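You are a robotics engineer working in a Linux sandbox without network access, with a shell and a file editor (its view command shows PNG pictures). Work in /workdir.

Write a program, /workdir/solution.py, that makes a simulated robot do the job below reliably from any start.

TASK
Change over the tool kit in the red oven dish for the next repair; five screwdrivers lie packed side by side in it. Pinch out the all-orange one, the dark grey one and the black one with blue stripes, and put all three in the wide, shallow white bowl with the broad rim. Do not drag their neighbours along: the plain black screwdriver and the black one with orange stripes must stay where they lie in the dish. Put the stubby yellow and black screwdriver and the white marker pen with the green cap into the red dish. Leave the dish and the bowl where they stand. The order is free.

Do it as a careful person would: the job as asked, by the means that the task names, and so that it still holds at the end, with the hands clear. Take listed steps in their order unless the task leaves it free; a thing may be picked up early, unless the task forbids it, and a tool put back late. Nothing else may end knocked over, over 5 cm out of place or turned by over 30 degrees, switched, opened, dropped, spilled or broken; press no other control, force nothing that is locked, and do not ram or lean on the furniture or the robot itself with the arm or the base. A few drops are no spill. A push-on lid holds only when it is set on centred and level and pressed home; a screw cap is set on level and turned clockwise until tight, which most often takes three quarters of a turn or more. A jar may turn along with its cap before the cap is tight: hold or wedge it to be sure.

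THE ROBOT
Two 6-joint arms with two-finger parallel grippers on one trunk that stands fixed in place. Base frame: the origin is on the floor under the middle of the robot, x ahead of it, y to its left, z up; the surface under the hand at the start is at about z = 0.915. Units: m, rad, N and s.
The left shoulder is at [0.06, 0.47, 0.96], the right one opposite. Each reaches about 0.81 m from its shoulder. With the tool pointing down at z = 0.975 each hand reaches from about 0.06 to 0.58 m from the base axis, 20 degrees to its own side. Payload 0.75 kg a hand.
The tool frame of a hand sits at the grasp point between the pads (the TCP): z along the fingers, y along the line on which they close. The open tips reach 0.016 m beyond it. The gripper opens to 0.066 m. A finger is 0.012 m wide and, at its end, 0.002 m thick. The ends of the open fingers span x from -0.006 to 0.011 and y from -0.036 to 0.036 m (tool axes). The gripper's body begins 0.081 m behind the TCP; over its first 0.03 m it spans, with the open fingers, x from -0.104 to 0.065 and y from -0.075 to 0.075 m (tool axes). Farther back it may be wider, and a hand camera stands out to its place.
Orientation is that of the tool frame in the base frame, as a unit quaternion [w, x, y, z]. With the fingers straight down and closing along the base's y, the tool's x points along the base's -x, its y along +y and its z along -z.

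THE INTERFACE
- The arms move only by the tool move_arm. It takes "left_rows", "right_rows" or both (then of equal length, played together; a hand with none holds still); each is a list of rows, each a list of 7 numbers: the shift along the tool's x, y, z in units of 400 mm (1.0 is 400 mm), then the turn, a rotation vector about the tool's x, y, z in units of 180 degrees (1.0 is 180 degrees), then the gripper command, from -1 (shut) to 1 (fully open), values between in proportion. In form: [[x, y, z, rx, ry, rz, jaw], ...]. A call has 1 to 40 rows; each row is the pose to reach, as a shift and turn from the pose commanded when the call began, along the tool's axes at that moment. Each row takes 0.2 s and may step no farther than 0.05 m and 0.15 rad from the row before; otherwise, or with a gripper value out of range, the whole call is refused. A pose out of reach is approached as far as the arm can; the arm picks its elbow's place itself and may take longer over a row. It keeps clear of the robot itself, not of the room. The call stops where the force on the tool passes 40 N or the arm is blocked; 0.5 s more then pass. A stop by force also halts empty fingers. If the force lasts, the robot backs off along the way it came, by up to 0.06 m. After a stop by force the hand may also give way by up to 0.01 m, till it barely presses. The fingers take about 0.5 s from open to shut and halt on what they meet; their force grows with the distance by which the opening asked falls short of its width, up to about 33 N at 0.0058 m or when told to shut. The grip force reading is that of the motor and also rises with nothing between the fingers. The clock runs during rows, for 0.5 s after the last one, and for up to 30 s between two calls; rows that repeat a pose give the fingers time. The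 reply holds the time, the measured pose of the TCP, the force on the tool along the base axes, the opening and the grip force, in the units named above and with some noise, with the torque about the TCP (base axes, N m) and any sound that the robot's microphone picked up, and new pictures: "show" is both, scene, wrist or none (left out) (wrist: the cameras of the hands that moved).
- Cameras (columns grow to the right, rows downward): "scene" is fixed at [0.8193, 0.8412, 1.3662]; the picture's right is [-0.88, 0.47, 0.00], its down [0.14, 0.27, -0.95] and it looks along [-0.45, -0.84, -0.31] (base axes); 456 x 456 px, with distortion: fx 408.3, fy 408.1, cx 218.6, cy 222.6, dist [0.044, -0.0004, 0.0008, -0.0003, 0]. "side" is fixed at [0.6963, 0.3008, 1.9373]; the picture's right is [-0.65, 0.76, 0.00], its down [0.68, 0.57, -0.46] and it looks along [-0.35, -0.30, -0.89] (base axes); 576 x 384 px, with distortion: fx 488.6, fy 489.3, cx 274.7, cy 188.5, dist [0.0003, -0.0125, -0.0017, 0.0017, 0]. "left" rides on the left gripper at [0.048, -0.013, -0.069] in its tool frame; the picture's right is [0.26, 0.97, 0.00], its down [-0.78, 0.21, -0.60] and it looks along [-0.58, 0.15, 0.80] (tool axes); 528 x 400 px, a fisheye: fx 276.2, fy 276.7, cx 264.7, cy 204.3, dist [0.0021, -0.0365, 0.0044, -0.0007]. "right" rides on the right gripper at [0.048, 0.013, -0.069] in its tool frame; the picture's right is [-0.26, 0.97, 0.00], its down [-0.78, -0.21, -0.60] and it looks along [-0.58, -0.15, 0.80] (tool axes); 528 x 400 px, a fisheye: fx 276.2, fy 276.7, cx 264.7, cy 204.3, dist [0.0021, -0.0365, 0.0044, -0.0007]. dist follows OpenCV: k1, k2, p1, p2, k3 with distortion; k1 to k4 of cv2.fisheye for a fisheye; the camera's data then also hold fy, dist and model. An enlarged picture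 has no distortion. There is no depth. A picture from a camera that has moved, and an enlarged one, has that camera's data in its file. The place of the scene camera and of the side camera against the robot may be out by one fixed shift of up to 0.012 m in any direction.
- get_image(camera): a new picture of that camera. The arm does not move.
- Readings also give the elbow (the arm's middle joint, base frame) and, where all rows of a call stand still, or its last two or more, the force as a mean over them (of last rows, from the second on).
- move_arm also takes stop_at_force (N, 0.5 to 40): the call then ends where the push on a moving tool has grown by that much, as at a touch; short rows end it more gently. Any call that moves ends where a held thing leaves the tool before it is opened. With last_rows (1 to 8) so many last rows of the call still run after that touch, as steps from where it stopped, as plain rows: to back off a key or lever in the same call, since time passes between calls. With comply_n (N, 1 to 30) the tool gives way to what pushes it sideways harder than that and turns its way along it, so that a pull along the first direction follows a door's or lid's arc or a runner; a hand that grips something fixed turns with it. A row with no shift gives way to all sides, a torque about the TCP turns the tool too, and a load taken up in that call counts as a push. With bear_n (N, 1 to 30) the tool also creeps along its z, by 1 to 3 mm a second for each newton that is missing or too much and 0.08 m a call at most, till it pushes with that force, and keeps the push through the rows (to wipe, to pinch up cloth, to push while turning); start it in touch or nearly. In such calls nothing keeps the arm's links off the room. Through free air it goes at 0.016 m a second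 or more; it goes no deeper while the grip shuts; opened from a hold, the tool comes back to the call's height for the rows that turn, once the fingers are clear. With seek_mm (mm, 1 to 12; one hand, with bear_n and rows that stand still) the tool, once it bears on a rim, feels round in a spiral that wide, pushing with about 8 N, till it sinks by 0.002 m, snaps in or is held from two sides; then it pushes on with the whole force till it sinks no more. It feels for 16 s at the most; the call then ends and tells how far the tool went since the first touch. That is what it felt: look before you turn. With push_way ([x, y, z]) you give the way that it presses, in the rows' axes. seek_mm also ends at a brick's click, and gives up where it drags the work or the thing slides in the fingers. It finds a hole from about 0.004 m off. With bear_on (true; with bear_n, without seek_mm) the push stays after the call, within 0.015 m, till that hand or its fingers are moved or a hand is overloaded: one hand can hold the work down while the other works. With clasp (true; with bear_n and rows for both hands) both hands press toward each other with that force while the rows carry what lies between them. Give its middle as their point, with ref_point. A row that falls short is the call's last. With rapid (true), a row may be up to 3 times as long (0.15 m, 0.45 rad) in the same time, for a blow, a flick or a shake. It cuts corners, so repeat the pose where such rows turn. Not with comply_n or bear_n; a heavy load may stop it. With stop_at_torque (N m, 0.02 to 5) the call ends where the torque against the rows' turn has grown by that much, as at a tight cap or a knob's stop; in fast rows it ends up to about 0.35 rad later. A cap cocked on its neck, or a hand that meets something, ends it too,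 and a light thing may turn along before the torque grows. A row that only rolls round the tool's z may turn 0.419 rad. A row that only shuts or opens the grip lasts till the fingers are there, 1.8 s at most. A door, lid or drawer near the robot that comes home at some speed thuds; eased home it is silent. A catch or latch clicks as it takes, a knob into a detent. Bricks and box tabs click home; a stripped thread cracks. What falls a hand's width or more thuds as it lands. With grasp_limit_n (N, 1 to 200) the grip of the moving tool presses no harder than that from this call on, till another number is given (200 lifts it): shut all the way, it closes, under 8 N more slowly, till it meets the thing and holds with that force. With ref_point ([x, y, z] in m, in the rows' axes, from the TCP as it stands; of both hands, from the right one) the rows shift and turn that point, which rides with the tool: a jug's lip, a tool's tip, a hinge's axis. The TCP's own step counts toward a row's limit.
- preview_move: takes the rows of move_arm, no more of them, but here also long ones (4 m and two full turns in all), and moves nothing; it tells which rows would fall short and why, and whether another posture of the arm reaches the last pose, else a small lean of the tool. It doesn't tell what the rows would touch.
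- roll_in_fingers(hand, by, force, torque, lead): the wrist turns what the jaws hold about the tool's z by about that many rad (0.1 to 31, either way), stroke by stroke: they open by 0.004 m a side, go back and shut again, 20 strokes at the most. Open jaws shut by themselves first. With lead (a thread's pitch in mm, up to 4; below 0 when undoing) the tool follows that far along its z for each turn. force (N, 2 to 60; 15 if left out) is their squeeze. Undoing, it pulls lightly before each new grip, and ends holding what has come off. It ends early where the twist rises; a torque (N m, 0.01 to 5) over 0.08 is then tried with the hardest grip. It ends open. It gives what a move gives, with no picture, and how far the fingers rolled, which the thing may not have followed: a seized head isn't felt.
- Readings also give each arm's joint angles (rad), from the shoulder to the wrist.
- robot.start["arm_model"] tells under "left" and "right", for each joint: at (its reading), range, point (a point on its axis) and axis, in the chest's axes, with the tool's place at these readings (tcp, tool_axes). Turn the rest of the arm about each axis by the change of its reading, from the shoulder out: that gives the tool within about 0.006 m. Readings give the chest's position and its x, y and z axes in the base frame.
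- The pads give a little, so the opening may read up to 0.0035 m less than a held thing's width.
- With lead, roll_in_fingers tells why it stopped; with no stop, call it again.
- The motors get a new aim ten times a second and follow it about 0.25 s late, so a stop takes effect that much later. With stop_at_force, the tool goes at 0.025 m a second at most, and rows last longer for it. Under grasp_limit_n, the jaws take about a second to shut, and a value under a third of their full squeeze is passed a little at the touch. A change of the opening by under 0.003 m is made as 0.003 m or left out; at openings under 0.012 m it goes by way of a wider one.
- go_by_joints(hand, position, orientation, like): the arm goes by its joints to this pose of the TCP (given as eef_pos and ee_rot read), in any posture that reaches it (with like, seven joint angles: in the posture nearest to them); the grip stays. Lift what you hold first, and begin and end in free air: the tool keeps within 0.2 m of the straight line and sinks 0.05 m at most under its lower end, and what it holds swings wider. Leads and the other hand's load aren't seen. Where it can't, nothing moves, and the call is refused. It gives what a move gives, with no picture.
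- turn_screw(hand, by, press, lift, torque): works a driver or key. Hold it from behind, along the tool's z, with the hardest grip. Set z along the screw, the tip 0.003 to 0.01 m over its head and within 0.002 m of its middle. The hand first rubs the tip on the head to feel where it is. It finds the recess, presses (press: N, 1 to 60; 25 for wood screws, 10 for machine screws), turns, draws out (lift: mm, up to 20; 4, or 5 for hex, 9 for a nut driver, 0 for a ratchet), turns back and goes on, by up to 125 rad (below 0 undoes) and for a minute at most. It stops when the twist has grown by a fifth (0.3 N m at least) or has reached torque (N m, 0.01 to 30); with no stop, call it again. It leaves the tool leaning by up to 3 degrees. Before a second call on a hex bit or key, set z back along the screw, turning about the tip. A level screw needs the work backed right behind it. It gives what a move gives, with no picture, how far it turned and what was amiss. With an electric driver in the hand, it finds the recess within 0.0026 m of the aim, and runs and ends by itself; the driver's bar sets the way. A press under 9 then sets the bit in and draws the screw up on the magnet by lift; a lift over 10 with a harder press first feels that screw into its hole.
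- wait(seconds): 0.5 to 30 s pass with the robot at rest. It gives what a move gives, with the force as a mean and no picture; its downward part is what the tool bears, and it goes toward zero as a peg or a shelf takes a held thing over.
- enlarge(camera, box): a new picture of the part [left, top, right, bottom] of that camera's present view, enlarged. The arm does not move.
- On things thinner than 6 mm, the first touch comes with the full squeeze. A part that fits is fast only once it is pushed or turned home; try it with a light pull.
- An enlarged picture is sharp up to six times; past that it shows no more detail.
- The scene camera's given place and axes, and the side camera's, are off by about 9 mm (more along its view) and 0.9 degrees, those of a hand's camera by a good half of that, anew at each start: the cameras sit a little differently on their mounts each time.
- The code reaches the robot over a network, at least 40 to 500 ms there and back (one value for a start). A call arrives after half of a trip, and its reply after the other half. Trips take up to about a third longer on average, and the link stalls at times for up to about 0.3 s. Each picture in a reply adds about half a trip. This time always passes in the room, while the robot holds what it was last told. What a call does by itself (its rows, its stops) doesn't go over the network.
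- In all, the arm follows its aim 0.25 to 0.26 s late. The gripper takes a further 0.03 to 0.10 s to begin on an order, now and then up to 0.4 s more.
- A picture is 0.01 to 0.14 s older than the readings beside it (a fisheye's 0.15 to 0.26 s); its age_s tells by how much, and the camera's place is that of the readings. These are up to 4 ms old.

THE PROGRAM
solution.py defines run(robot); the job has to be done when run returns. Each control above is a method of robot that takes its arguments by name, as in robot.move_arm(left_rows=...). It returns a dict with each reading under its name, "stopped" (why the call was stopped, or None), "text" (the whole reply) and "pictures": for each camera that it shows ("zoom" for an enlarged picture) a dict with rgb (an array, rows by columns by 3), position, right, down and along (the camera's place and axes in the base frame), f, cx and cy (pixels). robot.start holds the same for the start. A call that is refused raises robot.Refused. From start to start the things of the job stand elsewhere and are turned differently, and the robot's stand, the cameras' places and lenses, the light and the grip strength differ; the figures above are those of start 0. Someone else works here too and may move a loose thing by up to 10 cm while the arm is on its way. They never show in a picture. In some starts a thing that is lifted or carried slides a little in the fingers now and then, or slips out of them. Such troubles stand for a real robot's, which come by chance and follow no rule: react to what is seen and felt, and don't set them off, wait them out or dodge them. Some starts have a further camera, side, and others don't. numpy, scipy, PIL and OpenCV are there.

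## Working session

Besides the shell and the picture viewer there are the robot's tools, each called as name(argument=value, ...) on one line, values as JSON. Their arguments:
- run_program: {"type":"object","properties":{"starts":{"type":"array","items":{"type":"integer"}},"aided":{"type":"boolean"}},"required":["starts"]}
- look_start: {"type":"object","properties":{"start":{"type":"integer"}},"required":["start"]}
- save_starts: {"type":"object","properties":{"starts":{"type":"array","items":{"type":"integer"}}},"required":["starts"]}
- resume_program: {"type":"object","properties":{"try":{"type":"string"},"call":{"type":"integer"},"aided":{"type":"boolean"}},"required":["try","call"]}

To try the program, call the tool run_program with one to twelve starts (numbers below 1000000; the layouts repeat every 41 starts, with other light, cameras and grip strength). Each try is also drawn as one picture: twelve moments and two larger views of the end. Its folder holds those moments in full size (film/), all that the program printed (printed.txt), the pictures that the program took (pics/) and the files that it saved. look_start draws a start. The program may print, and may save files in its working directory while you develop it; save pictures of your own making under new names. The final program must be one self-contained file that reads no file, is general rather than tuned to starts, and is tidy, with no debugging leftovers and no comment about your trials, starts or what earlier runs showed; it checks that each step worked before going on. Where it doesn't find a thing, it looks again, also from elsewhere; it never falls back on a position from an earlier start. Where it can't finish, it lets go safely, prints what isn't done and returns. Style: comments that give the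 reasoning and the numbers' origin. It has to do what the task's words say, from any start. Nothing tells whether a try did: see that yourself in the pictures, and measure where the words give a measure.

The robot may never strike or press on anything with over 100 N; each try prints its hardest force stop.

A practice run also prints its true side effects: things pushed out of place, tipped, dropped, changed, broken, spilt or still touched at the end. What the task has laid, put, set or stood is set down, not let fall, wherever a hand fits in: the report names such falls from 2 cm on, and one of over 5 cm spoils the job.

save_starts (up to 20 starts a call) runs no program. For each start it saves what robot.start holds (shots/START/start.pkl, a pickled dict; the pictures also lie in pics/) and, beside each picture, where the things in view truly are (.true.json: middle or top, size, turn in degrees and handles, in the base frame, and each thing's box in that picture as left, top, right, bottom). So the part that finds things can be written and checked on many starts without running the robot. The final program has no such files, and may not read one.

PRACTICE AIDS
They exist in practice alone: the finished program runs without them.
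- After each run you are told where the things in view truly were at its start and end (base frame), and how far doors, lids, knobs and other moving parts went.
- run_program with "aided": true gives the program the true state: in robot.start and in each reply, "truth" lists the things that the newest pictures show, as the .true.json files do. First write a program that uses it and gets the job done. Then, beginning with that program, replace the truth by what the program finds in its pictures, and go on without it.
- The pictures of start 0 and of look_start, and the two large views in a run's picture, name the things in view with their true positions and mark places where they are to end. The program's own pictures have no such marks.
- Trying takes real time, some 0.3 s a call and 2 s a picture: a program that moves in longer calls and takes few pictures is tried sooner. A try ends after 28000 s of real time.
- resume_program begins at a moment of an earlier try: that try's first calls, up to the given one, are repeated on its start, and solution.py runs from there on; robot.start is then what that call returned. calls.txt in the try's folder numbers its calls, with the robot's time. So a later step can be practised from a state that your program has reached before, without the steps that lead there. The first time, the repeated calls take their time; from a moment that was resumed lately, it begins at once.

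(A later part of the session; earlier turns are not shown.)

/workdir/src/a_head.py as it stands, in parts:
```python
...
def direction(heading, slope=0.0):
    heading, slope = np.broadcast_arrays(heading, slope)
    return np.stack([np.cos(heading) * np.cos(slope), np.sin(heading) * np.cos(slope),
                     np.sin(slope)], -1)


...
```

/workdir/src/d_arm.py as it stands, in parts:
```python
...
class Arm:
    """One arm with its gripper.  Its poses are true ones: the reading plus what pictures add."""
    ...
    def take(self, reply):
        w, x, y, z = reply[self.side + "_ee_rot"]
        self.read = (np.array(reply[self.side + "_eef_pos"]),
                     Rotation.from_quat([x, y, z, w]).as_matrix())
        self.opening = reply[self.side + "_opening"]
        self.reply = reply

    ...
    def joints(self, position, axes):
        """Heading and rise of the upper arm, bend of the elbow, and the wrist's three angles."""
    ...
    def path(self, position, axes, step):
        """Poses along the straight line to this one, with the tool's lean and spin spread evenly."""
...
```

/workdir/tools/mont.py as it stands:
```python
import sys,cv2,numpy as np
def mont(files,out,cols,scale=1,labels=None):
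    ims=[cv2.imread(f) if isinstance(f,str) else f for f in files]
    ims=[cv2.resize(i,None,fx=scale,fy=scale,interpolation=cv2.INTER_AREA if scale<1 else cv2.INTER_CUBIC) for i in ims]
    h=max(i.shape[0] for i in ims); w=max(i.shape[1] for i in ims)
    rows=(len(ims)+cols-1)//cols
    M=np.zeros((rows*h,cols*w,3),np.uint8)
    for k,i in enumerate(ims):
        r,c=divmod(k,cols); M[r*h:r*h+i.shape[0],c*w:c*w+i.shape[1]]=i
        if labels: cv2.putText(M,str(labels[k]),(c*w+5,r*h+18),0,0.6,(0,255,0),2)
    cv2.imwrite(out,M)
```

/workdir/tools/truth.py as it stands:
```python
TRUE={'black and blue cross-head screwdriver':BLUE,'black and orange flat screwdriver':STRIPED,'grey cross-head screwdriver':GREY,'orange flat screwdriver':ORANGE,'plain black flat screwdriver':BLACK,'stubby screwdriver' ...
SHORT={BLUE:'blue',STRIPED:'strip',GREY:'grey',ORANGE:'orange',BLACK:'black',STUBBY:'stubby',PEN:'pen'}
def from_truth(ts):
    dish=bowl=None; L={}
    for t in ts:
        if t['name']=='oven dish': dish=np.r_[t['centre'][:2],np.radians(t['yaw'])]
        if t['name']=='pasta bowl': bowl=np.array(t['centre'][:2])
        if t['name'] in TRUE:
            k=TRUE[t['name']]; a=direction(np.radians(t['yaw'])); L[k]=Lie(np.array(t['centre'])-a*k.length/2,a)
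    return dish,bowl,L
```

```bash
cd /workdir && cat runs/008_start0/notes.txt
```

```text
  0 left mount [ 0.0037 -0.     -0.0081 -0.0084  0.0013  0.0023] [203] 208
  0 right mount [-0.0013 -0.0037  0.0042  0.0009 -0.0018  0.0033] [184] 208
  1 look first right err [  9.8515 -57.4687  35.6801   0.7661   1.9013   0.1611] sd [12.239   5.9576  6.1104  0.9725  3.9295  1.3934] [108]
  1 == blue right cost 2.4990 3.8612 axis [ 0.8192 -0.     -0.5736] op 0.0256 [ 0.4985 -0.0964  0.9439] release [ 0.6402 -0.1268  0.9632]
  5 look hover right err [-26.5333 -60.3109  36.3156  -2.7589   2.6961  -1.5717] sd [5.0447 1.425  5.2355 0.5994 1.0777 0.6187] [44, 66]
  5     hover blue [0.5, -0.08, 0.937] -90.0000 0 [0.921, 0.953]
  7 look mid right err [-26.7978 -64.0252  38.1219  -0.8929   1.0913  -2.6977] sd [4.5539 2.3149 9.8905 1.9191 2.8608 0.897 ] [23, 34]
  7 off [ 0.0014 -0.0017  0.0014]
  9 look at right err [-26.7978 -64.0252  38.1219  -0.8929   1.0913  -2.6977] sd [12.835  12.2212 15.5506  4.4365  4.9177  4.0993] [0, 0]
  9 off [ 0.0002  0.0001 -0.0007] [ 0.003   0.0032 -0.0023] [2.6, 1.1, 5.5]
  9     at grey [0.432, -0.07, 0.936] -90.0000 0 [0.921, 0.951]
  9     at blue [0.5, -0.08, 0.937] -90.0000 0 [0.921, 0.953]
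  9     at orange [0.397, -0.065, 0.935] -90.0000 0 [0.921, 0.949]
  9     at stubby [0.589, -0.304, 0.931] 156.0000 0 [0.915, 0.947]
  9     at pen [0.357, 0.218, 0.924] 66.0000 0 [0.915, 0.933]
  9     at strip [0.466, -0.078, 0.935] -90.0000 0 [0.921, 0.949]
  9     at black [0.362, -0.07, 0.936] -90.0000 0 [0.921, 0.951]
 10 shut 0.0043 32.9000
 12 look lifted right err [-26.8363 -61.0273  36.2825  -0.2681   0.6457  -2.4448] sd [ 6.2113  3.6018 17.8373  5.2757  5.9005  1.112 ] [10, 30]
 12 op 0.0043 exp [ 0.5005 -0.0816  0.954 ]
 12     lifted grey [0.44, -0.07, 0.934] -90.0000 30 [0.914, 0.953]
 12     lifted blue [0.498, -0.082, 0.955] -90.0000 6 [0.933, 0.976]
 12     lifted orange [0.405, -0.065, 0.933] -91.0000 30 [0.915, 0.951]
 12     lifted stubby [0.589, -0.304, 0.931] 156.0000 0 [0.915, 0.947]
 12     lifted pen [0.357, 0.218, 0.924] 66.0000 0 [0.915, 0.933]
 12     lifted strip [0.47, -0.078, 0.933] -91.0000 30 [0.915, 0.951]
 12     lifted black [0.37, -0.07, 0.934] -90.0000 30 [0.914, 0.953]
 22 look over right err [-32.4327 -58.1025  47.103   -0.5652   4.2302   0.2517] sd [5.2077 3.4323 6.6089 0.4716 0.6212 0.388 ] [9, 67]
 22 op 0.0043 exp [ 0.6461 -0.1131  1.007 ]
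 22     over blue [0.644, -0.116, 1.009] -120.0000 16 [0.976, 1.043]
 24 look down right err [-39.288  -55.6126  46.7106  -1.6109   5.2902   0.7417] sd [ 3.0326  2.082  10.3438  0.6001  0.3586  0.1853] [2, 53]
 24 off [0.0019 0.0014 0.0002] exp [ 0.652  -0.1132  0.9549]
 24     down blue [0.649, -0.116, 0.957] -120.0000 14 [0.926, 0.989]
 26 look open right err [-41.1643 -53.3445  47.1312  -2.0374   5.3978   1.2434] sd [ 2.6952  4.3177 15.6619  0.9529  0.5273  0.4869] [0, 50]
 26     open blue [0.645, -0.118, 0.953] -120.0000 32 [0.914, 0.992]
 28 look after right err [-35.7361 -56.1785  38.5283   0.0169   4.1716   0.7107] sd [5.2469 3.7608 5.8725 0.7235 0.8517 0.5822] [20, 80]
 28     after grey [0.44, -0.07, 0.934] -90.0000 30 [0.914, 0.953]
 28     after blue [0.645, -0.118, 0.953] -120.0000 32 [0.914, 0.992]
 28     after orange [0.405, -0.065, 0.933] -91.0000 30 [0.915, 0.951]
 28     after stubby [0.589, -0.304, 0.931] 156.0000 0 [0.915, 0.947]
 28     after pen [0.357, 0.218, 0.924] 66.0000 0 [0.915, 0.933]
 28     after strip [0.47, -0.078, 0.933] -91.0000 30 [0.915, 0.951]
 28     after black [0.37, -0.07, 0.934] -90.0000 30 [0.914, 0.953]
 28 == grey right cost 1.1195 6.3022 axis [ 0.8192 -0.     -0.5736] op 0.0256 [ 0.432  -0.0957  0.9431] release [ 0.6638 -0.146   0.9665]
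 31 look hover right err [-20.8206 -60.5838  44.2786  -1.6321   1.1893  -2.647 ] sd [2.2858 1.8478 4.3013 0.539  1.1461 0.1616] [73, 39]
 31     hover grey [0.44, -0.07, 0.934] -90.0000 30 [0.914, 0.953]
 31 MOVED [ 0.008  0.    -0.002]
 31 == grey right cost 3.1766 6.5469 axis [ 0.8192 -0.     -0.5736] op 0.0176 [ 0.44   -0.0957  0.9411] release [ 0.6679 -0.1366  0.9656]
 35 look hover right err [-18.4997 -59.8122  42.3727  -1.5841   1.2336  -2.7145] sd [2.4895 1.8166 4.5985 0.5326 1.1722 0.1646] [69, 46]
 35     hover grey [0.44, -0.07, 0.934] -90.0000 30 [0.914, 0.953]
 37 look mid right err [-18.1735 -59.9436  40.4825  -1.1814   0.5312  -2.4877] sd [ 3.6455  2.0625 11.2208  1.6639  2.854   0.2672] [22, 20]
 37 off [-0.0007 -0.0004 -0.0001]
 39 look at right err [-16.5297 -60.7491  41.1305  -1.3476   0.8068  -1.0075] sd [12.0887  9.449  16.3652  4.3215  4.8802  2.3988] [0, 2]
 39 off [-0.0007  0.0014  0.0014] [0.0043 0.0032 0.0035] [2.8, 2.1, 6.1]
 39     at grey [0.44, -0.07, 0.934] -90.0000 30 [0.914, 0.953]
 39     at blue [0.645, -0.118, 0.953] -120.0000 32 [0.914, 0.992]
 39     at orange [0.405, -0.065, 0.933] -91.0000 30 [0.915, 0.951]
 39     at stubby [0.589, -0.304, 0.931] 156.0000 0 [0.915, 0.947]
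 39     at pen [0.357, 0.218, 0.924] 66.0000 0 [0.915, 0.933]
 39     at strip [0.47, -0.078, 0.933] -91.0000 30 [0.915, 0.951]
 39     at black [0.37, -0.07, 0.934] -90.0000 30 [0.914, 0.953]
 40 shut 0.0040 32.7000
 42 look lifted right err [-22.4743 -58.594   42.936   -1.6478   1.4738  -1.8932] sd [13.3234  4.4714 18.7941  4.3684  5.3555  2.2357] [3, 15]
 42 op 0.0043 exp [ 0.4407 -0.0707  0.9527]
 42     lifted grey [0.439, -0.073, 0.953] -90.0000 27 [0.933, 0.973]
 42     lifted blue [0.645, -0.118, 0.953] -120.0000 32 [0.914, 0.992]
 42     lifted orange [0.405, -0.065, 0.933] -91.0000 30 [0.915, 0.951]
 42     lifted stubby [0.589, -0.304, 0.931] 156.0000 0 [0.915, 0.947]
 42     lifted pen [0.357, 0.218, 0.924] 66.0000 0 [0.915, 0.933]
 42     lifted strip [0.47, -0.078, 0.933] -91.0000 30 [0.915, 0.951]
 42     lifted black [0.37, -0.07, 0.934] -90.0000 30 [0.914, 0.953]
 50 look over right err [-27.4481 -58.7373  40.3602  -2.2868   3.7716   0.2129] sd [ 9.7516  9.0067 21.308   3.1121  1.2014  0.8858] [0, 31]
 50 op 0.0043 exp [ 0.6814 -0.1141  1.0091]
 50     over grey [0.679, -0.115, 1.013] -120.0000 6 [0.99, 1.036]
 52 STOP move_arm stopped in row 1 (right hand): the force on the tool passed its limit at 40 N (the readings are from after the stop); the commanded pose is now the measured one
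 53 look down right err [-34.4371 -58.7503  39.8434  -2.8818   5.2092   1.2815] sd [ 4.7582  3.0417 24.3376  1.6621  0.2794  0.3195] [0, 38]
 53 off [-0.001   0.0025 -0.0033] exp [ 0.6824 -0.1142  0.9539]
 53     down grey [0.679, -0.115, 0.958] -117.0000 6 [0.937, 0.979]
 55 look open right err [-41.6931 -59.1187  40.3005  -1.2519   6.0888   0.9121] sd [ 3.7328  3.8209 26.9663  1.8152  0.224   0.4495] [0, 41]
 55     open grey [0.678, -0.119, 0.955] -118.0000 7 [0.93, 0.979]
 57 look after right err [-39.1828 -58.934   39.3289  -0.9375   5.1113   1.41  ] sd [ 6.5035  7.3654 29.1979  2.5226  1.3907  0.6929] [0, 57]
 57     after grey [0.679, -0.12, 0.955] -118.0000 7 [0.929, 0.98]
 57     after blue [0.643, -0.118, 0.953] -121.0000 32 [0.914, 0.992]
 57     after orange [0.405, -0.065, 0.933] -91.0000 30 [0.915, 0.951]
 57     after stubby [0.589, -0.304, 0.931] 156.0000 0 [0.915, 0.947]
 57     after pen [0.357, 0.218, 0.924] 66.0000 0 [0.915, 0.933]
 57     after strip [0.47, -0.078, 0.933] -91.0000 30 [0.915, 0.951]
 57     after black [0.37, -0.07, 0.934] -90.0000 30 [0.914, 0.953]
 57 == orange right cost 1.1195 6.7581 axis [ 0.8192 -0.     -0.5736] op 0.0256 [ 0.397  -0.0948  0.9431] release [ 0.6144 -0.0935  0.9675]
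 60 look hover right err [-22.2376 -60.6356  48.1702  -1.2906   0.6724  -1.7924] sd [2.645  2.0831 4.1935 0.5574 1.1797 0.3329] [65, 36]
 60     hover orange [0.405, -0.065, 0.933] -91.0000 30 [0.915, 0.951]
 60 MOVED [ 0.0092 -0.     -0.002 ]
 60 == orange right cost 2.1766 7.3633 axis [ 0.8192 -0.     -0.5736] op 0.0256 [ 0.4045 -0.0947  0.9411] release [ 0.6144 -0.0935  0.9675]
 64 look hover right err [-19.9765 -60.9929  48.6261  -1.1342   0.9864  -1.7083] sd [2.4409 1.9394 3.7966 0.5184 1.0524 0.2682] [66, 39]
 64     hover orange [0.405, -0.065, 0.933] -91.0000 30 [0.915, 0.951]
 66 look mid right err [-16.7247 -60.5883  47.7687  -0.5593   0.1349  -1.723 ] sd [ 5.1715  2.4888 10.2668  2.778   2.6466  0.7483] [31, 24]
 66 off [ 0.0003 -0.0004 -0.0001]
 68 look at right err [-15.7349 -64.0717  50.5504  -1.5541   1.3231  -0.2445] sd [12.6979 10.3475 14.6129  4.3363  4.0748  2.4299] [0, 5]
 68 off [-0.0006  0.0005  0.0015] [-0.0014 -0.0053  0.0035] [3.8, 1.2, 6.0]
 68     at grey [0.679, -0.12, 0.955] -118.0000 7 [0.929, 0.98]
 68     at blue [0.643, -0.118, 0.953] -121.0000 32 [0.914, 0.992]
 68     at orange [0.405, -0.065, 0.933] -91.0000 30 [0.915, 0.951]
 68     at stubby [0.589, -0.304, 0.931] 156.0000 0 [0.915, 0.947]
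 68     at pen [0.357, 0.218, 0.924] 66.0000 0 [0.915, 0.933]
 68     at black [0.37, -0.07, 0.934] -90.0000 30 [0.914, 0.953]
 68     at strip [0.47, -0.078, 0.933] -91.0000 30 [0.915, 0.951]
 69 shut 0.0043 32.9000
 71 look lifted right err [-11.1921 -55.0421  48.0435  -0.6583   1.5557  -2.7948] sd [ 6.9971  3.1007 18.6538  5.7066  5.6109  0.7944] [12, 15]
 71 op 0.0043 exp [ 0.4056 -0.0669  0.9491]
 71     lifted grey [0.679, -0.12, 0.955] -118.0000 7 [0.929, 0.98]
 71     lifted blue [0.643, -0.118, 0.953] -121.0000 32 [0.914, 0.992]
 71     lifted orange [0.403, -0.068, 0.951] -91.0000 28 [0.932, 0.97]
 71     lifted stubby [0.589, -0.304, 0.931] 156.0000 0 [0.915, 0.947]
 71     lifted pen [0.357, 0.218, 0.924] 66.0000 0 [0.915, 0.933]
 71     lifted black [0.37, -0.07, 0.934] -90.0000 30 [0.914, 0.953]
 71     lifted strip [0.47, -0.078, 0.933] -91.0000 30 [0.915, 0.951]
 81 look over right err [-13.4433 -58.9937  25.3815  -1.8115   0.5632  -0.1623] sd [4.1823 3.3459 3.9052 0.4205 0.5395 0.3534] [27, 62]
 81 op 0.0043 exp [ 0.6281 -0.07    0.9937]
 81     over orange [0.627, -0.068, 0.996] -121.0000 17 [0.975, 1.017]
 82 STOP move_arm stopped in row 4 (right hand): the force on the tool passed its limit at 40 N (the readings are from after the stop); the commanded pose is now the measured one
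 83 look down right err [-21.8803 -57.6128  31.569   -2.2283   0.9829   0.3401] sd [3.6022 2.7563 4.1583 0.2322 0.7356 0.2514] [20, 50]
 83 off [0.0029 0.0014 0.0089] exp [ 0.633  -0.0671  0.9673]
 83     down orange [0.631, -0.065, 0.969] -119.0000 16 [0.949, 0.989]
 85 look open right err [-29.6529 -54.0376  40.7913  -1.7277   1.622    0.4783] sd [ 3.603   3.7051 10.4904  0.2777  1.0856  0.3862] [7, 57]
 85     open orange [0.626, -0.091, 0.949] -122.0000 33 [0.915, 0.983]
 90 look after right err [-26.2978 -56.1035  32.9116  -0.736    2.2159  -0.1168] sd [4.8221 3.2994 4.9131 0.6011 0.938  0.5201] [25, 84]
 90     after grey [0.671, -0.129, 0.952] -121.0000 18 [0.918, 0.987]
 90     after blue [0.644, -0.119, 0.953] -121.0000 32 [0.914, 0.992]
 90     after orange [0.626, -0.091, 0.949] -122.0000 33 [0.915, 0.983]
 90     after stubby [0.589, -0.304, 0.931] 156.0000 0 [0.915, 0.947]
 90     after pen [0.357, 0.218, 0.924] 66.0000 0 [0.915, 0.933]
 90     after strip [0.47, -0.078, 0.933] -91.0000 30 [0.915, 0.951]
 90     after black [0.37, -0.07, 0.934] -90.0000 30 [0.914, 0.953]
 90 == stubby right cost 0.1036 0.0000 axis [-0.9848  0.     -0.1736] op 0.0520 [ 0.6067 -0.3119  0.9363] release [ 0.3985 -0.1737  0.9425]
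 97 look hover right err [-39.1885 -35.316   28.7761  -2.8212   1.9181   1.4644] sd [4.821  5.2617 6.3374 1.5635 0.8121 1.1955] [55, 45]
 97     hover stubby [0.589, -0.304, 0.931] 156.0000 0 [0.915, 0.947]
100 look mid right err [-44.4015 -34.5303  35.4213  -3.2847   2.6169   1.3061] sd [6.4485 7.0124 9.2034 2.2381 2.6466 1.7134] [8, 31]
100 off [ 0.0003 -0.0001  0.0021]
103 look at right err [-44.0342 -33.4946  34.7804  -2.6598   2.8658   1.9883] sd [ 8.9572 12.9251 14.9456  4.2447  4.6478  2.1866] [0, 5]
103 off [ 0.001  -0.0007 -0.0002] [-0.003  -0.0015 -0.0012] [5.4, 2.5, 6.1]
103     at stubby [0.589, -0.304, 0.931] 156.0000 0 [0.915, 0.947]
104 shut 0.0267 33.0000
106 look lifted right err [-47.0795 -24.1221  40.4038  -4.5546   2.0292   2.5261] sd [ 6.8626 11.1134 16.6824  4.0701  4.9295  3.0545] [0, 29]
106 op 0.0267 exp [ 0.5858 -0.305   0.9575]
106     lifted stubby [0.587, -0.303, 0.958] 157.0000 2 [0.941, 0.975]
111 look over right err [-24.8965 -28.1663  41.6336   2.3156   5.6645   1.1229] sd [6.0243 8.7526 4.904  0.8962 0.7617 0.9239] [59, 8]
111 op 0.0267 exp [ 0.4241 -0.16    0.9834]
111     over stubby [0.426, -0.16, 0.983] 30.0000 4 [0.964, 1.002]
113 look down right err [-24.8039 -29.0102  41.0806   2.2346   5.9557   0.7806] sd [13.4037 10.98   10.8184  3.9992  3.032   2.8458] [14, 0]
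113 off [-0.0001  0.0003  0.0018] exp [ 0.4147 -0.164   0.9373]
113     down stubby [0.416, -0.164, 0.937] 31.0000 5 [0.918, 0.957]
115 look open right err [-24.8186 -29.0788  40.9975   2.1542   5.9381   0.8143] sd [17.9771 13.3052 13.6598  5.3898  4.1976  3.9522] [19, 0]
115     open stubby [0.412, -0.158, 0.935] 31.0000 30 [0.914, 0.956]
117 look after right err [-12.0687 -31.3092  39.0247   2.3472   4.7581   0.5656] sd [3.4481 5.7169 1.4853 0.6869 0.5065 0.7431] [111, 56]
117     after grey [0.671, -0.129, 0.952] -121.0000 18 [0.918, 0.987]
117     after blue [0.644, -0.119, 0.953] -121.0000 32 [0.914, 0.992]
117     after orange [0.626, -0.091, 0.949] -122.0000 33 [0.915, 0.983]
117     after stubby [0.412, -0.158, 0.935] 31.0000 30 [0.914, 0.956]
117     after pen [0.357, 0.218, 0.924] 66.0000 0 [0.915, 0.933]
117     after black [0.37, -0.07, 0.934] -90.0000 30 [0.914, 0.953]
117     after strip [0.47, -0.078, 0.933] -91.0000 30 [0.915, 0.951]
117 == pen left cost 0.3655 0.0365 axis [-0.9397  0.      0.342 ] op 0.0370 [0.3569 0.2177 0.937 ] release [ 0.4168 -0.0273  0.943 ]
127 look hover left err [ -9.8515 -57.4687 -35.6801   0.       0.       0.    ] sd [51.4198 51.4198 51.4198 10.7703 10.7703 10.7703] [0]
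127     hover pen [0.357, 0.218, 0.924] 66.0000 0 [0.915, 0.933]
129 look mid left err [ -9.8515 -57.4687 -35.6801   0.       0.       0.    ] sd [52.8015 52.8015 52.8015 11.4891 11.4891 11.4891] [0]
129 off [ 0.0014  0.0023 -0.0003]
131 look at left err [ -9.8515 -57.4687 -35.6801   0.       0.       0.    ] sd [54.1479 54.1479 54.1479 12.1655 12.1655 12.1655] [0]
131 off [-0.0005 -0.0003  0.0008] [-0.0013  0.0031  0.0021] [0.5, -1.4, 6.3]
131     at pen [0.357, 0.218, 0.924] 66.0000 0 [0.915, 0.933]
132 shut 0.0155 32.3000
134 look lifted left err [ -9.8515 -57.4687 -35.6801   0.       0.       0.    ] sd [55.4617 55.4617 55.4617 12.8062 12.8062 12.8062] [0]
134 op 0.0155 exp [0.3557 0.2177 0.947 ]
134     lifted pen [0.356, 0.219, 0.947] 68.0000 2 [0.937, 0.956]
139 STOP move_arm stopped in row 1 (left hand): the force on the tool passed its limit at 40 N (the readings are from after the stop); the commanded pose is now the measured one
140 look over left err [ -0.1876 -31.9919   4.9795  -7.6648   5.8747  -2.1005] sd [ 6.3443 30.5497 11.6627  4.8176  6.4436  2.1472] [26]
140 op 0.0155 exp [ 0.4083 -0.0224  0.9714]
140     over pen [0.415, -0.022, 0.974] -73.0000 8 [0.962, 0.986]
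142 look down left err [ 0.2269 -6.5173  4.5135 -4.8209  6.4629 -4.1309] sd [10.4994  5.5658 16.2197  4.4889  7.1019  2.3396] [2, 13]
142 off [ 0.0035 -0.     -0.0041] exp [ 0.4199 -0.0276  0.9259]
142     down pen [0.424, -0.028, 0.93] -75.0000 7 [0.92, 0.94]
144 look open left err [-1.033   4.8389  2.7381 -4.7438  5.7037 -4.0554] sd [ 9.7204  5.1397 19.8608  5.8071  8.0399  1.9405] [2, 8]
144     open pen [0.423, -0.028, 0.93] -75.0000 0 [0.921, 0.939]
147 look after left err [ 5.1193 27.1841  3.7725  1.8101  5.1911  0.1022] sd [2.907  3.7984 3.1036 0.622  0.6297 0.4013] [71, 35]
147     after grey [0.671, -0.129, 0.952] -121.0000 18 [0.918, 0.987]
147     after blue [0.644, -0.119, 0.953] -121.0000 32 [0.914, 0.992]
147     after orange [0.626, -0.091, 0.949] -122.0000 33 [0.915, 0.983]
147     after stubby [0.412, -0.158, 0.935] 31.0000 30 [0.914, 0.956]
147     after pen [0.423, -0.028, 0.93] -75.0000 0 [0.921, 0.939]
147     after black [0.37, -0.07, 0.934] -90.0000 30 [0.914, 0.953]
147     after strip [0.47, -0.078, 0.933] -91.0000 30 [0.915, 0.951]
147 cpu 6.4215
```

View /workdir/runs/008_start0/film.png

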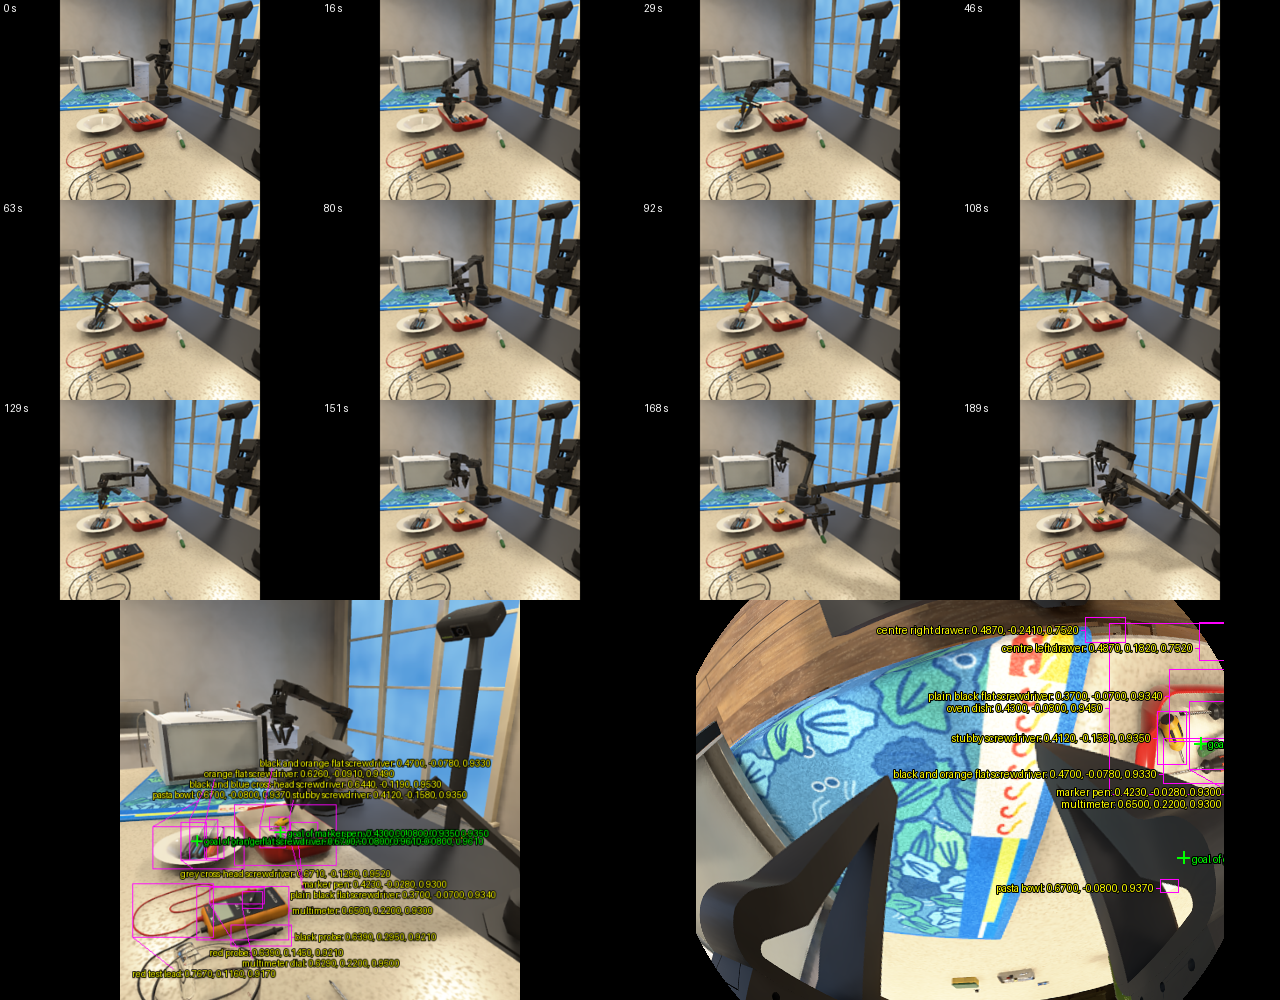

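```bash
cd /workdir && cat > tools/show.py <<'E'
import sys,pickle; sys.path.insert(0,'tools')
from mont import mont
run=sys.argv[1]; L=pickle.load(open(f'runs/{run}/log.pkl','rb'))
ids=[int(x) for x in sys.argv[2].split(',')] if len(sys.argv)>2 and sys.argv[2]!='all' else [i for i,l in enumerate(L) if l[2].get('pictures')]
ims=[];lab=[]
for i in ids:
    for c,p in L[i][2]['pictures'].items():
        if i==0 and c!='right': continue
        ims.append(p['rgb'][...,::-1].copy()); lab.append(f'{i} {c}')
mont(ims,'view/a.png',int(sys.argv[3]) if len(sys.argv)>3 else 3,float(sys.argv[4]) if len(sys.argv)>4 else 1,lab)
E
python tools/show.py 008_start0 5,7,9,12,22,24,28,50,90 3
python - <<'E'
import pickle,numpy as np
np.set_printoptions(precision=3,suppress=True,linewidth=200)
L=pickle.load(open('runs/008_start0/log.pkl','rb'))
for i in list(range(19,29))+list(range(48,56))+list(range(79,90))+list(range(136,144)):
    n,kw,r=L[i]; h='left' if 'left_rows' in kw else 'right'
    print(i,len(kw[h+'_rows']),np.array(r[h+'_eef_pos']),np.array(r[h+'_force']),np.array(r[h+'_joint angles']),bool(r['stopped']))
E
```

```text
19 1 [ 0.638 -0.13   0.999] [14.8 10.1  2.3] [ 0.524  0.955  0.     0.328  0.024  1.312 -0.593] False
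20 1 [ 0.635 -0.132  1.025] [-9.9 -6.2 -2.5] [ 0.524  0.951  0.     0.257  0.024  1.363 -0.595] False
21 1 [ 0.637 -0.13   1.016] [3.6 1.9 4. ] [ 0.524  0.96   0.     0.267  0.028  1.347 -0.602] False
22 1 [ 0.637 -0.13   1.015] [4.2 2.1 3.4] [ 0.524  0.96   0.     0.269  0.028  1.347 -0.602] False
23 6 [ 0.644 -0.131  0.963] [31.2 17.6  4.7] [ 0.52   0.881  0.     0.599  0.028  1.096 -0.593] False
24 1 [ 0.644 -0.131  0.963] [29.4 16.5  4.7] [ 0.52   0.881  0.     0.6    0.028  1.096 -0.593] False
25 1 [ 0.643 -0.13   0.959] [33.4 18.9  4.1] [ 0.52   0.88   0.     0.616  0.03   1.082 -0.593] False
26 1 [ 0.643 -0.13   0.959] [31.8 18.7  4.2] [ 0.518  0.88   0.     0.618  0.031  1.082 -0.593] False
27 7 [ 0.626 -0.14   1.058] [ 7.6  5.5 -4.9] [ 0.517  0.908  0.     0.225  0.031  1.422 -0.585] False
28 1 [ 0.626 -0.141  1.058] [ 6.9  5.3 -4.6] [ 0.517  0.908  0.     0.227  0.031  1.424 -0.585] False
48 2 [ 0.664 -0.141  1.045] [-10.5  -6.2  -1. ] [ 0.522  0.946  0.     0.258 -0.086  1.229 -0.651] False
49 1 [ 0.668 -0.138  1.018] [5.  2.  4.7] [ 0.522  0.953  0.     0.321 -0.086  1.182 -0.651] False
50 1 [ 0.668 -0.138  1.017] [5.6 3.9 4.7] [ 0.522  0.953  0.     0.328 -0.086  1.176 -0.651] False
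51 6 [ 0.678 -0.14   0.963] [32.8 18.7  5.4] [ 0.513  0.946  0.     0.52  -0.096  1.005 -0.63 ] False
52 1 [ 0.67  -0.139  0.961] [-21.9 -12.5  -6.9] [ 0.52   0.892  0.     0.63  -0.098  0.956 -0.628] True
53 1 [ 0.67  -0.139  0.961] [-20.4 -10.3  -5.9] [ 0.52   0.892  0.     0.628 -0.098  0.958 -0.628] False
54 1 [ 0.67  -0.14   0.961] [-19.2 -11.8  -5.7] [ 0.518  0.892  0.     0.628 -0.098  0.956 -0.628] False
55 1 [ 0.67  -0.14   0.961] [-17.6 -11.   -4.4] [ 0.518  0.892  0.     0.628 -0.098  0.956 -0.628] False
79 1 [ 0.61  -0.1    1.035] [-7.3 -4.2  0.2] [ 0.552  0.946  0.     0.232  0.138  1.396 -0.475] False
80 1 [ 0.614 -0.095  1.008] [ 7.1  4.5 -2.2] [ 0.552  0.984  0.     0.246  0.15   1.368 -0.483] False
81 1 [ 0.614 -0.095  1.003] [9.4 5.3 0. ] [ 0.552  0.984  0.     0.258  0.15   1.363 -0.483] False
82 4 [ 0.62  -0.093  0.976] [-6.7 -4.1 -3.4] [ 0.548  0.913  0.     0.499  0.166  1.182 -0.546] True
83 1 [ 0.62  -0.093  0.976] [-7.9 -3.6 -2.6] [ 0.548  0.913  0.     0.499  0.166  1.182 -0.546] False
84 1 [ 0.619 -0.093  0.979] [-24.  -14.2  -7.3] [ 0.548  0.915  0.     0.487  0.168  1.194 -0.546] False
85 1 [ 0.619 -0.093  0.979] [-22.8 -13.2  -7. ] [ 0.548  0.915  0.     0.485  0.168  1.194 -0.546] False
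86 6 [ 0.601 -0.105  1.053] [ 8.6  6.2 -1.9] [ 0.546  0.908  0.     0.243  0.157  1.431 -0.476] False
87 2 [ 0.599 -0.105  1.055] [16.9 11.4  3.7] [ 0.545  0.874  0.     0.3    0.166  1.41  -0.476] False
88 2 [ 0.599 -0.106  1.058] [9.2 6.7 2. ] [ 0.545  0.874  0.     0.291  0.161  1.415 -0.48 ] False
89 2 [ 0.599 -0.106  1.056] [11.2  6.9  3.2] [ 0.545  0.873  0.     0.3    0.161  1.408 -0.48 ] False
136 20 [0.394 0.061 1.06 ] [-20.3  23.7 -14.1] [0.881 0.618 0.    0.654 0.014 1.775 0.485] False
137 11 [ 0.405 -0.012  1.056] [0.2 0.9 4.4] [ 0.895  0.855  0.     0.257  0.161  1.733 -0.323] False
138 3 [ 0.417 -0.028  0.981] [ 10.5 -12.    6.9] [ 0.895  0.878  0.     0.475  0.164  1.532 -0.347] False
139 1 [ 0.416 -0.028  0.986] [-19.   23.5  -9.9] [ 0.895  0.855  0.     0.501  0.169  1.515 -0.358] True
140 1 [ 0.416 -0.028  0.987] [-20.1  26.2 -10.1] [ 0.895  0.855  0.     0.499  0.169  1.515 -0.358] False
141 5 [ 0.425 -0.034  0.943] [ 18.3 -24.7  12.4] [ 0.89   0.845  0.     0.672  0.175  1.333 -0.433] False
142 1 [ 0.425 -0.034  0.943] [ 17.5 -22.9  10.6] [ 0.89   0.843  0.     0.674  0.175  1.33  -0.435] False
143 1 [ 0.425 -0.034  0.943] [-3.5  3.  -1.5] [ 0.888  0.843  0.     0.675  0.173  1.33  -0.435] False
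```

View /workdir/view/a.png

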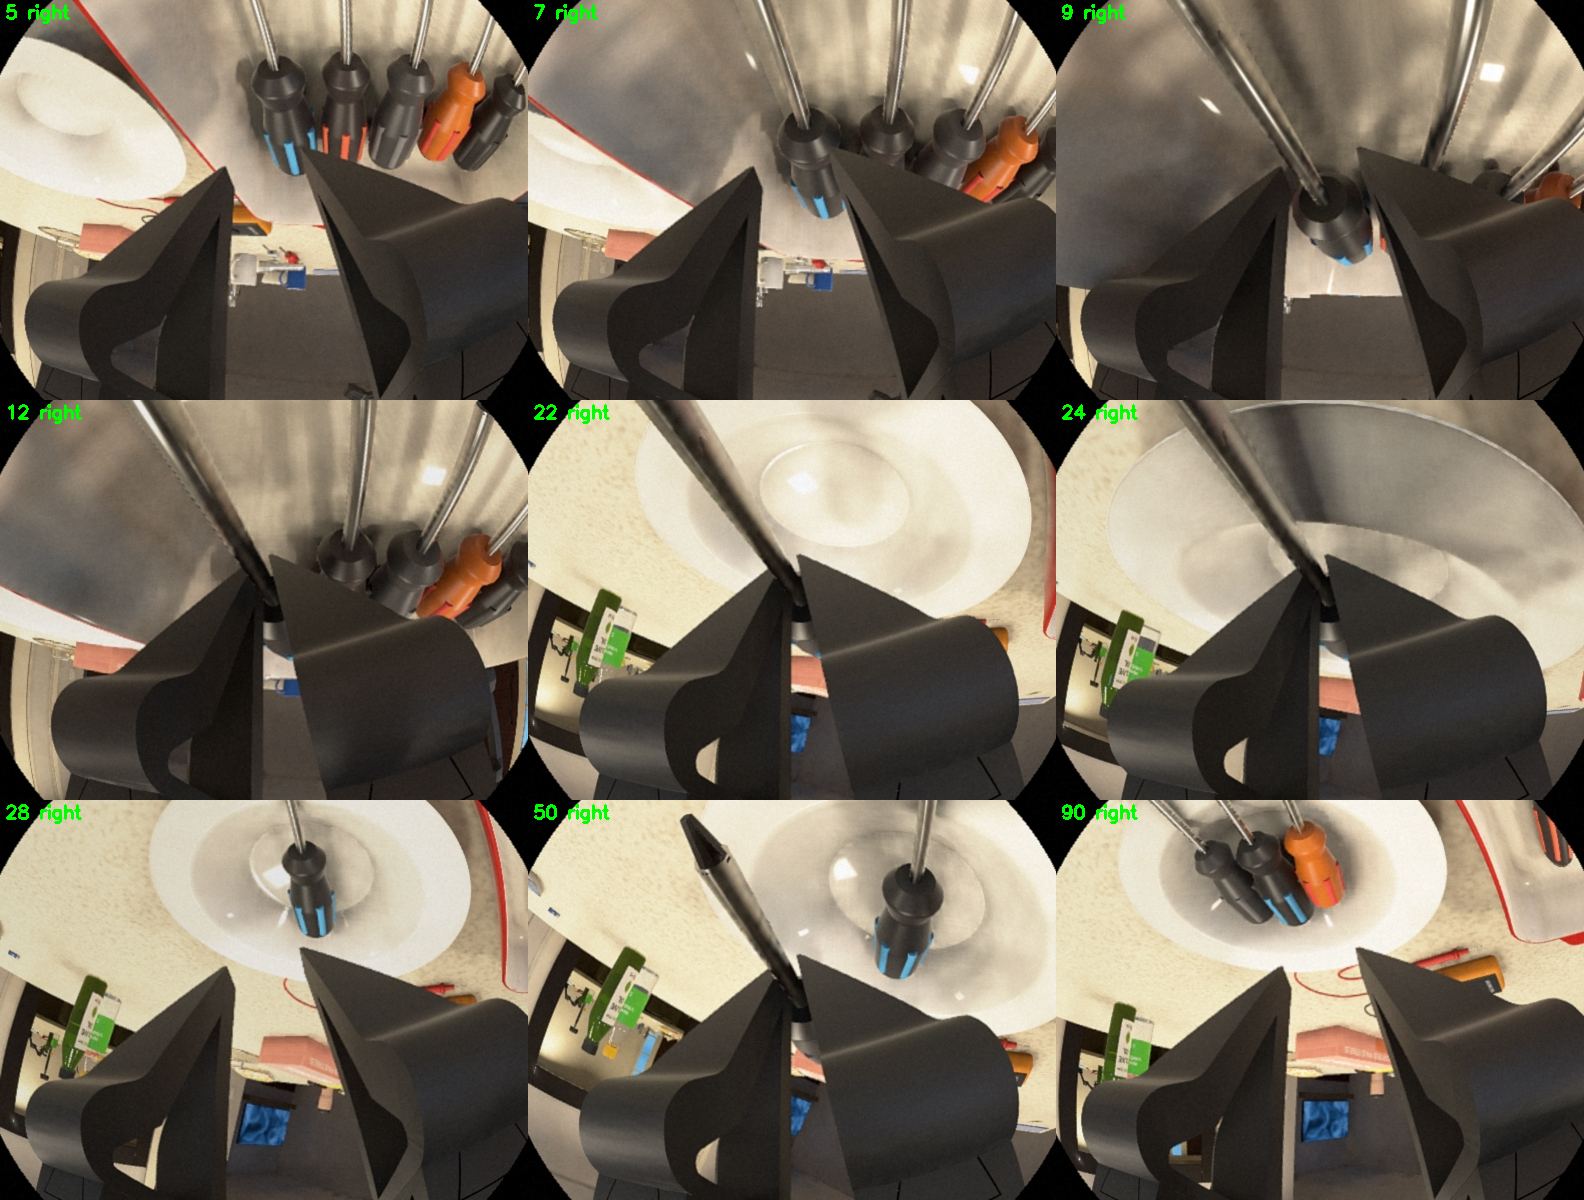

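```bash
cd /workdir && python tools/show.py 008_start0 97,100,106,111,117,127,134,140,147 3
```

```text
(no output)
```

View /workdir/view/a.png

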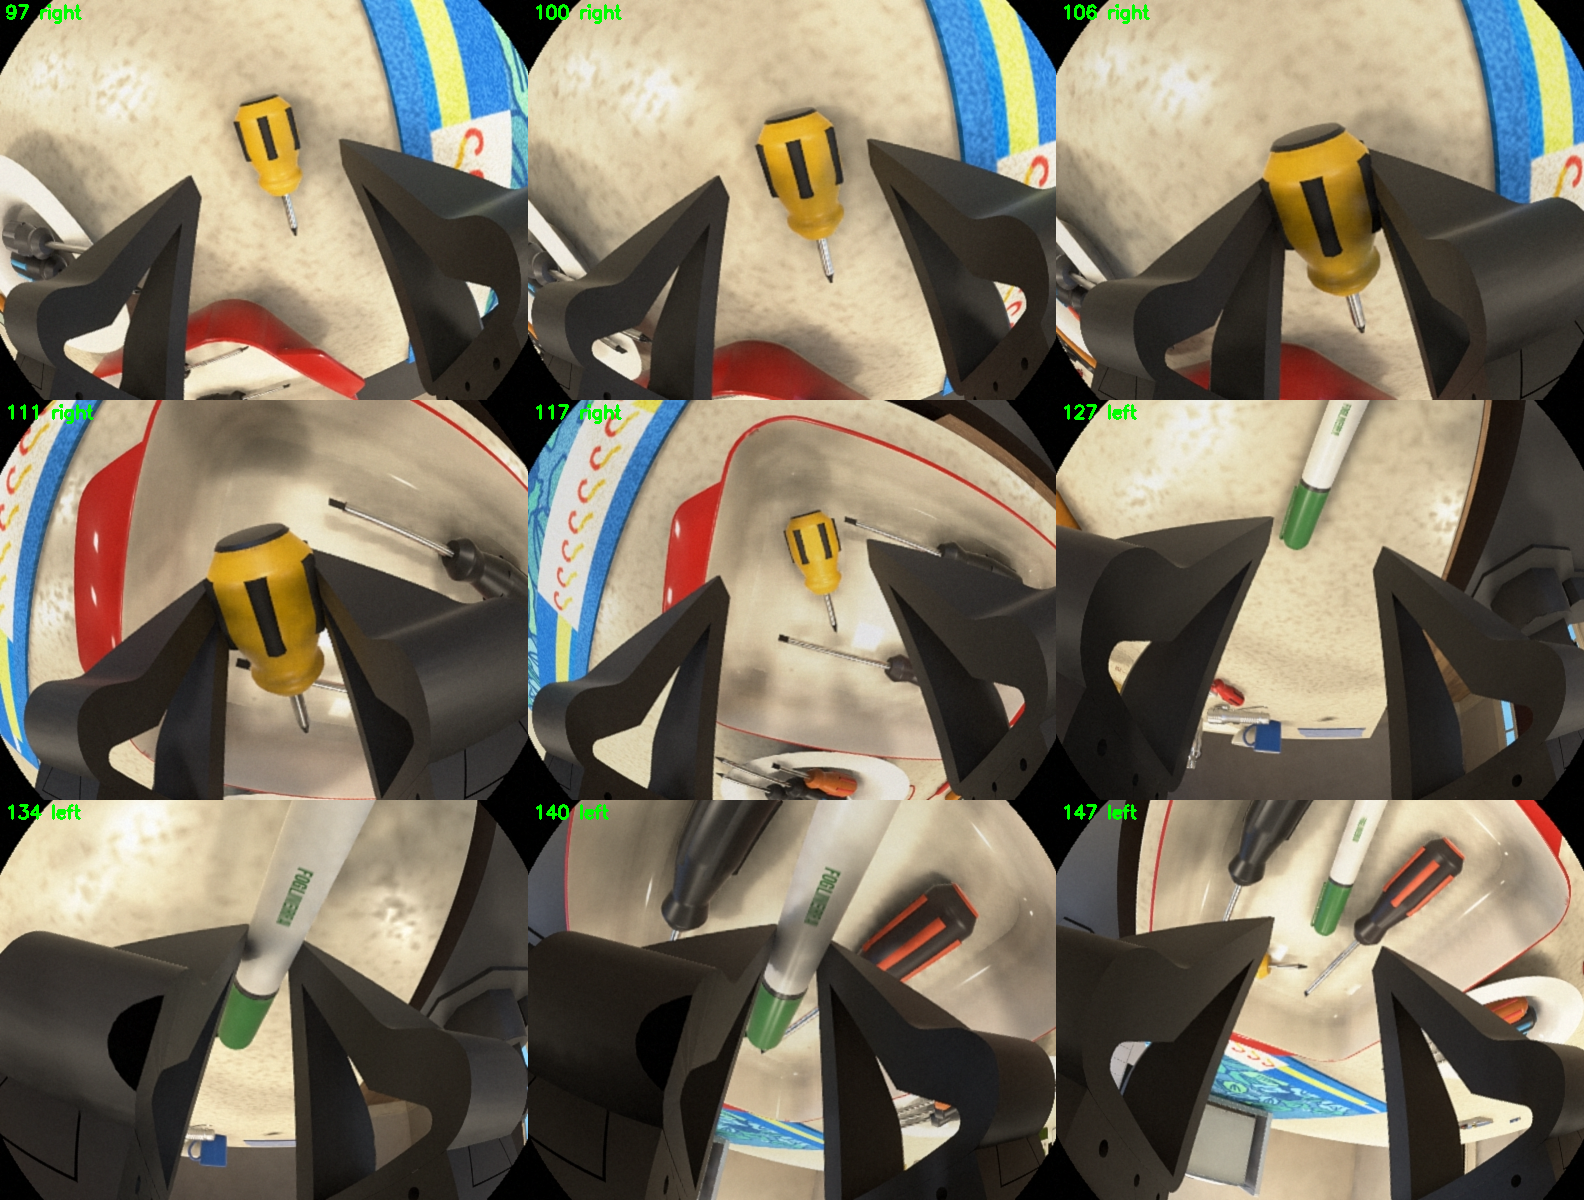

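```bash
cd /workdir && cat > tools/lib.py <<'E'
import sys,glob,pickle,time,os
sys.path.insert(0,'/workdir/tools')
exec(''.join(open(f).read() for f in sorted(glob.glob('/workdir/src/*.py'))))
exec(open('/workdir/tools/truth.py').read())
np.set_printoptions(precision=4,suppress=True,linewidth=200)
from mont import mont
class FakeRobot:
    def __init__(s,start): s.start=start
def load(run): return pickle.load(open(glob.glob(f'/workdir/runs/{run}*')[0]+'/log.pkl','rb'))
def note(*a): print(*a)
E
python - <<'E'
exec(open('/workdir/tools/lib.py').read())
L=load('008'); A={h:Arm(FakeRobot(L[0][2]),h) for h in ('left','right')}
print(L[0][2]['arm_model']['right']['range'])
rows=[]
for i in range(1,len(L)):
    n,kw,r=L[i]; h='left' if 'left_rows' in kw else 'right'; a=A[h]
    a.take(L[i-1][2]); j0=a.joints(*a.read); a.take(r); j=a.joints(*a.read)
    F=np.array(r[h+'_force']); hd,rise,b=j[:3]
    u=direction(hd,rise)*a.upper; f=direction(hd,rise-b)*a.fore; ax=direction(hd-np.pi/2)
    t1=np.cross(u+f,F)@ax; t2=np.cross(f,F)@ax
    if abs(j[1]-j0[1])>.01 and abs(j[2]-j0[2])>.01 and not r['stopped']: rows.append((j[2],r[h+'_joint angles'][3],np.linalg.norm(F),j[1]-j0[1],j[2]-j0[2],t1,t2))
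for x in sorted(rows): print(np.round(x,2))
E
```

```text
[[-3.05433, 3.05433], [-1.81514, 1.22173], [0.0, 0.0], [0.03491, 3.10669], [-3.05433, 3.05433], [-1.8326, 2.19911], [-3.05433, 3.05433]]
[ 0.03  0.24  6.68 -0.59 -0.97 -2.43 -1.18]
[ 0.04  0.23  4.   -0.04 -0.4  -1.69 -0.85]
[ 0.04  0.22  8.14  0.01 -0.06 -4.14 -2.02]
[ 0.06  0.25  8.69 -0.05 -0.02 -3.06 -1.46]
[ 0.06  0.25 10.48 -0.08 -0.05  1.55  0.68]
[ 0.06  0.27  5.8  -0.01 -0.02  0.87  0.48]
[ 0.06  0.22 10.58 -0.01 -0.36 -5.14 -2.49]
[ 0.06  0.26  4.5  -0.24 -0.4   2.52  1.26]
[ 0.07  0.26  8.33 -0.06 -0.41 -4.92 -2.45]
[ 0.07  0.23  8.42  0.03 -0.03  2.14  0.98]
[ 0.08  0.25 10.99 -0.06 -0.03  2.33  1.03]
[ 0.08  0.22  4.38  0.03  0.04 -2.08 -1.06]
[ 0.08  0.22  6.39 -0.42 -0.77  1.98  0.92]
[ 0.08  0.26 15.03  0.02  0.05 -4.3  -1.97]
[ 0.08  0.27  5.71 -0.02 -0.01  1.34  0.73]
[ 0.08  0.25  4.41 -0.02 -0.02 -0.06  0.03]
[ 0.09  0.29 14.92 -0.01 -0.02  2.64  1.12]
[ 0.09  0.24 10.77  0.02 -0.21 -3.78 -1.76]
[ 0.09  0.26  7.21 -0.07 -0.44 -2.24 -1.19]
[ 0.09  0.29 11.56 -0.01 -0.03 -1.91 -0.79]
[ 0.09  0.26 11.95  0.02 -0.04  1.32  0.48]
[ 0.1   0.23  9.69 -0.03  0.02 -3.74 -1.74]
[ 0.1   0.29  9.86  0.02 -0.04 -5.   -2.39]
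[ 0.1   0.28 18.92  0.03  0.04 -4.72 -2.07]
[ 0.11  0.29 14.94 -0.1  -0.05  2.24  0.88]
[ 0.11  0.26 13.29 -0.62 -1.05  1.97  0.77]
[ 0.11  0.27  6.06  0.02  0.07 -2.92 -1.5 ]
[ 0.13  0.3  20.72  0.02  0.04 -3.32 -1.27]
[ 0.13  0.31 22.38  0.06  0.06 -4.49 -1.82]
[ 0.13  0.32  7.15 -0.02  0.03  1.53  0.89]
[ 0.14  0.33 18.06 -0.02  0.06 -2.45 -0.84]
[ 0.14  0.34 23.47  0.08  0.02 -3.82 -1.41]
[ 0.15  0.32 21.47 -0.01 -0.03  2.27  0.64]
[ 0.18  0.36 21.04 -0.01  0.03  1.58  0.22]
[ 0.28  0.48 17.37 -0.02  0.22  0.51  0.99]
[ 0.41  0.6  36.13  0.09  0.35 -3.46  0.47]
[ 0.44  0.64 34.15 -0.06 -0.26  2.27 -1.13]
[ 0.46  0.65 34.24 -0.39 -0.66  2.14 -1.29]
[ 0.51  0.7  14.03  0.23  0.42 -3.75 -0.91]
[ 0.52  0.71 30.02  0.13  0.43 -3.77  0.42]
[ 0.63  0.82 30.62  0.1   0.19 -2.5   1.61]
[ 0.67  0.86 30.16  0.08  0.08 -2.99  1.48]
[ 0.85  1.04 27.84  0.06  0.33 -4.39  1.16]
[ 0.85  1.05 14.9   0.04 -0.27 -1.88 -2.75]
[ 0.86  1.06 22.49 -0.07 -0.03  1.88 -1.88]
[ 0.89  1.08 18.48 -0.16  0.18  2.4  -1.15]
[ 1.    1.19  9.44  0.06 -0.24 -4.28 -2.82]
[ 1.    1.19 22.54 -0.03 -0.08  1.99 -2.24]
[ 1.01  1.2  24.77  0.53  0.93 -3.6   1.7 ]
[ 1.03  1.23 17.94  0.02  0.18 -1.07  2.13]
[ 1.07  1.27  8.67  0.02 -0.13 -3.94 -2.58]
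[ 1.11  1.31  7.88 -0.01  0.11  2.77  2.27]
[ 1.12  1.32 10.11  0.05 -0.27 -4.15 -3.02]
[ 1.12  1.32  7.47 -0.03  0.13  2.05  1.99]
[ 1.12  1.32  9.98  0.01 -0.05 -4.61 -2.97]
[ 1.13  1.32 20.74 -0.57 -0.26  1.23 -2.73]
[ 1.15  1.35  9.15  0.07 -0.24 -4.18 -2.72]
[ 1.16  1.35 21.74  0.64  1.08 -3.97  1.41]
[ 1.17  1.36  7.23 -0.03  0.06  2.46  2.11]
[ 1.17  1.37 18.77 -0.02 -0.05  1.21 -2.51]
[ 1.2   1.4  22.04  0.02  0.19 -3.41  1.91]
[ 1.22  1.41  8.81  0.02 -0.13 -3.71 -2.64]
[ 1.23  1.43  7.75 -0.02  0.1   2.34  2.22]
[ 1.24  1.44  8.74  0.02 -0.04 -3.7  -1.05]
[ 1.28  1.47  8.23 -0.04  0.04  2.77  2.43]
[ 1.29  1.48  7.67 -0.03  0.12  2.13  2.18]
[ 1.34  1.54 20.37  0.01  0.18 -3.44  1.89]
[ 1.38  1.57 13.66  0.83  0.7  -2.02  1.5 ]
[ 1.38  1.57  7.89 -0.02  0.1   2.45  2.33]
[ 1.39  1.58  5.5  -0.03  0.09  1.78  1.63]
[ 1.39  1.59 10.47  0.02 -0.05 -4.2  -3.09]
[ 1.4   1.59 10.58  0.02 -0.04 -4.45 -3.03]
[ 1.4   1.6   8.62 -0.06  0.03  1.54  2.3 ]
[ 1.42  1.62 15.92  0.02  0.02 -1.24  2.48]
[ 1.43  1.63  7.88 -0.03  0.05  2.31  2.33]
[ 1.44  1.63  6.45 -0.03  0.05  2.05  1.9 ]
```

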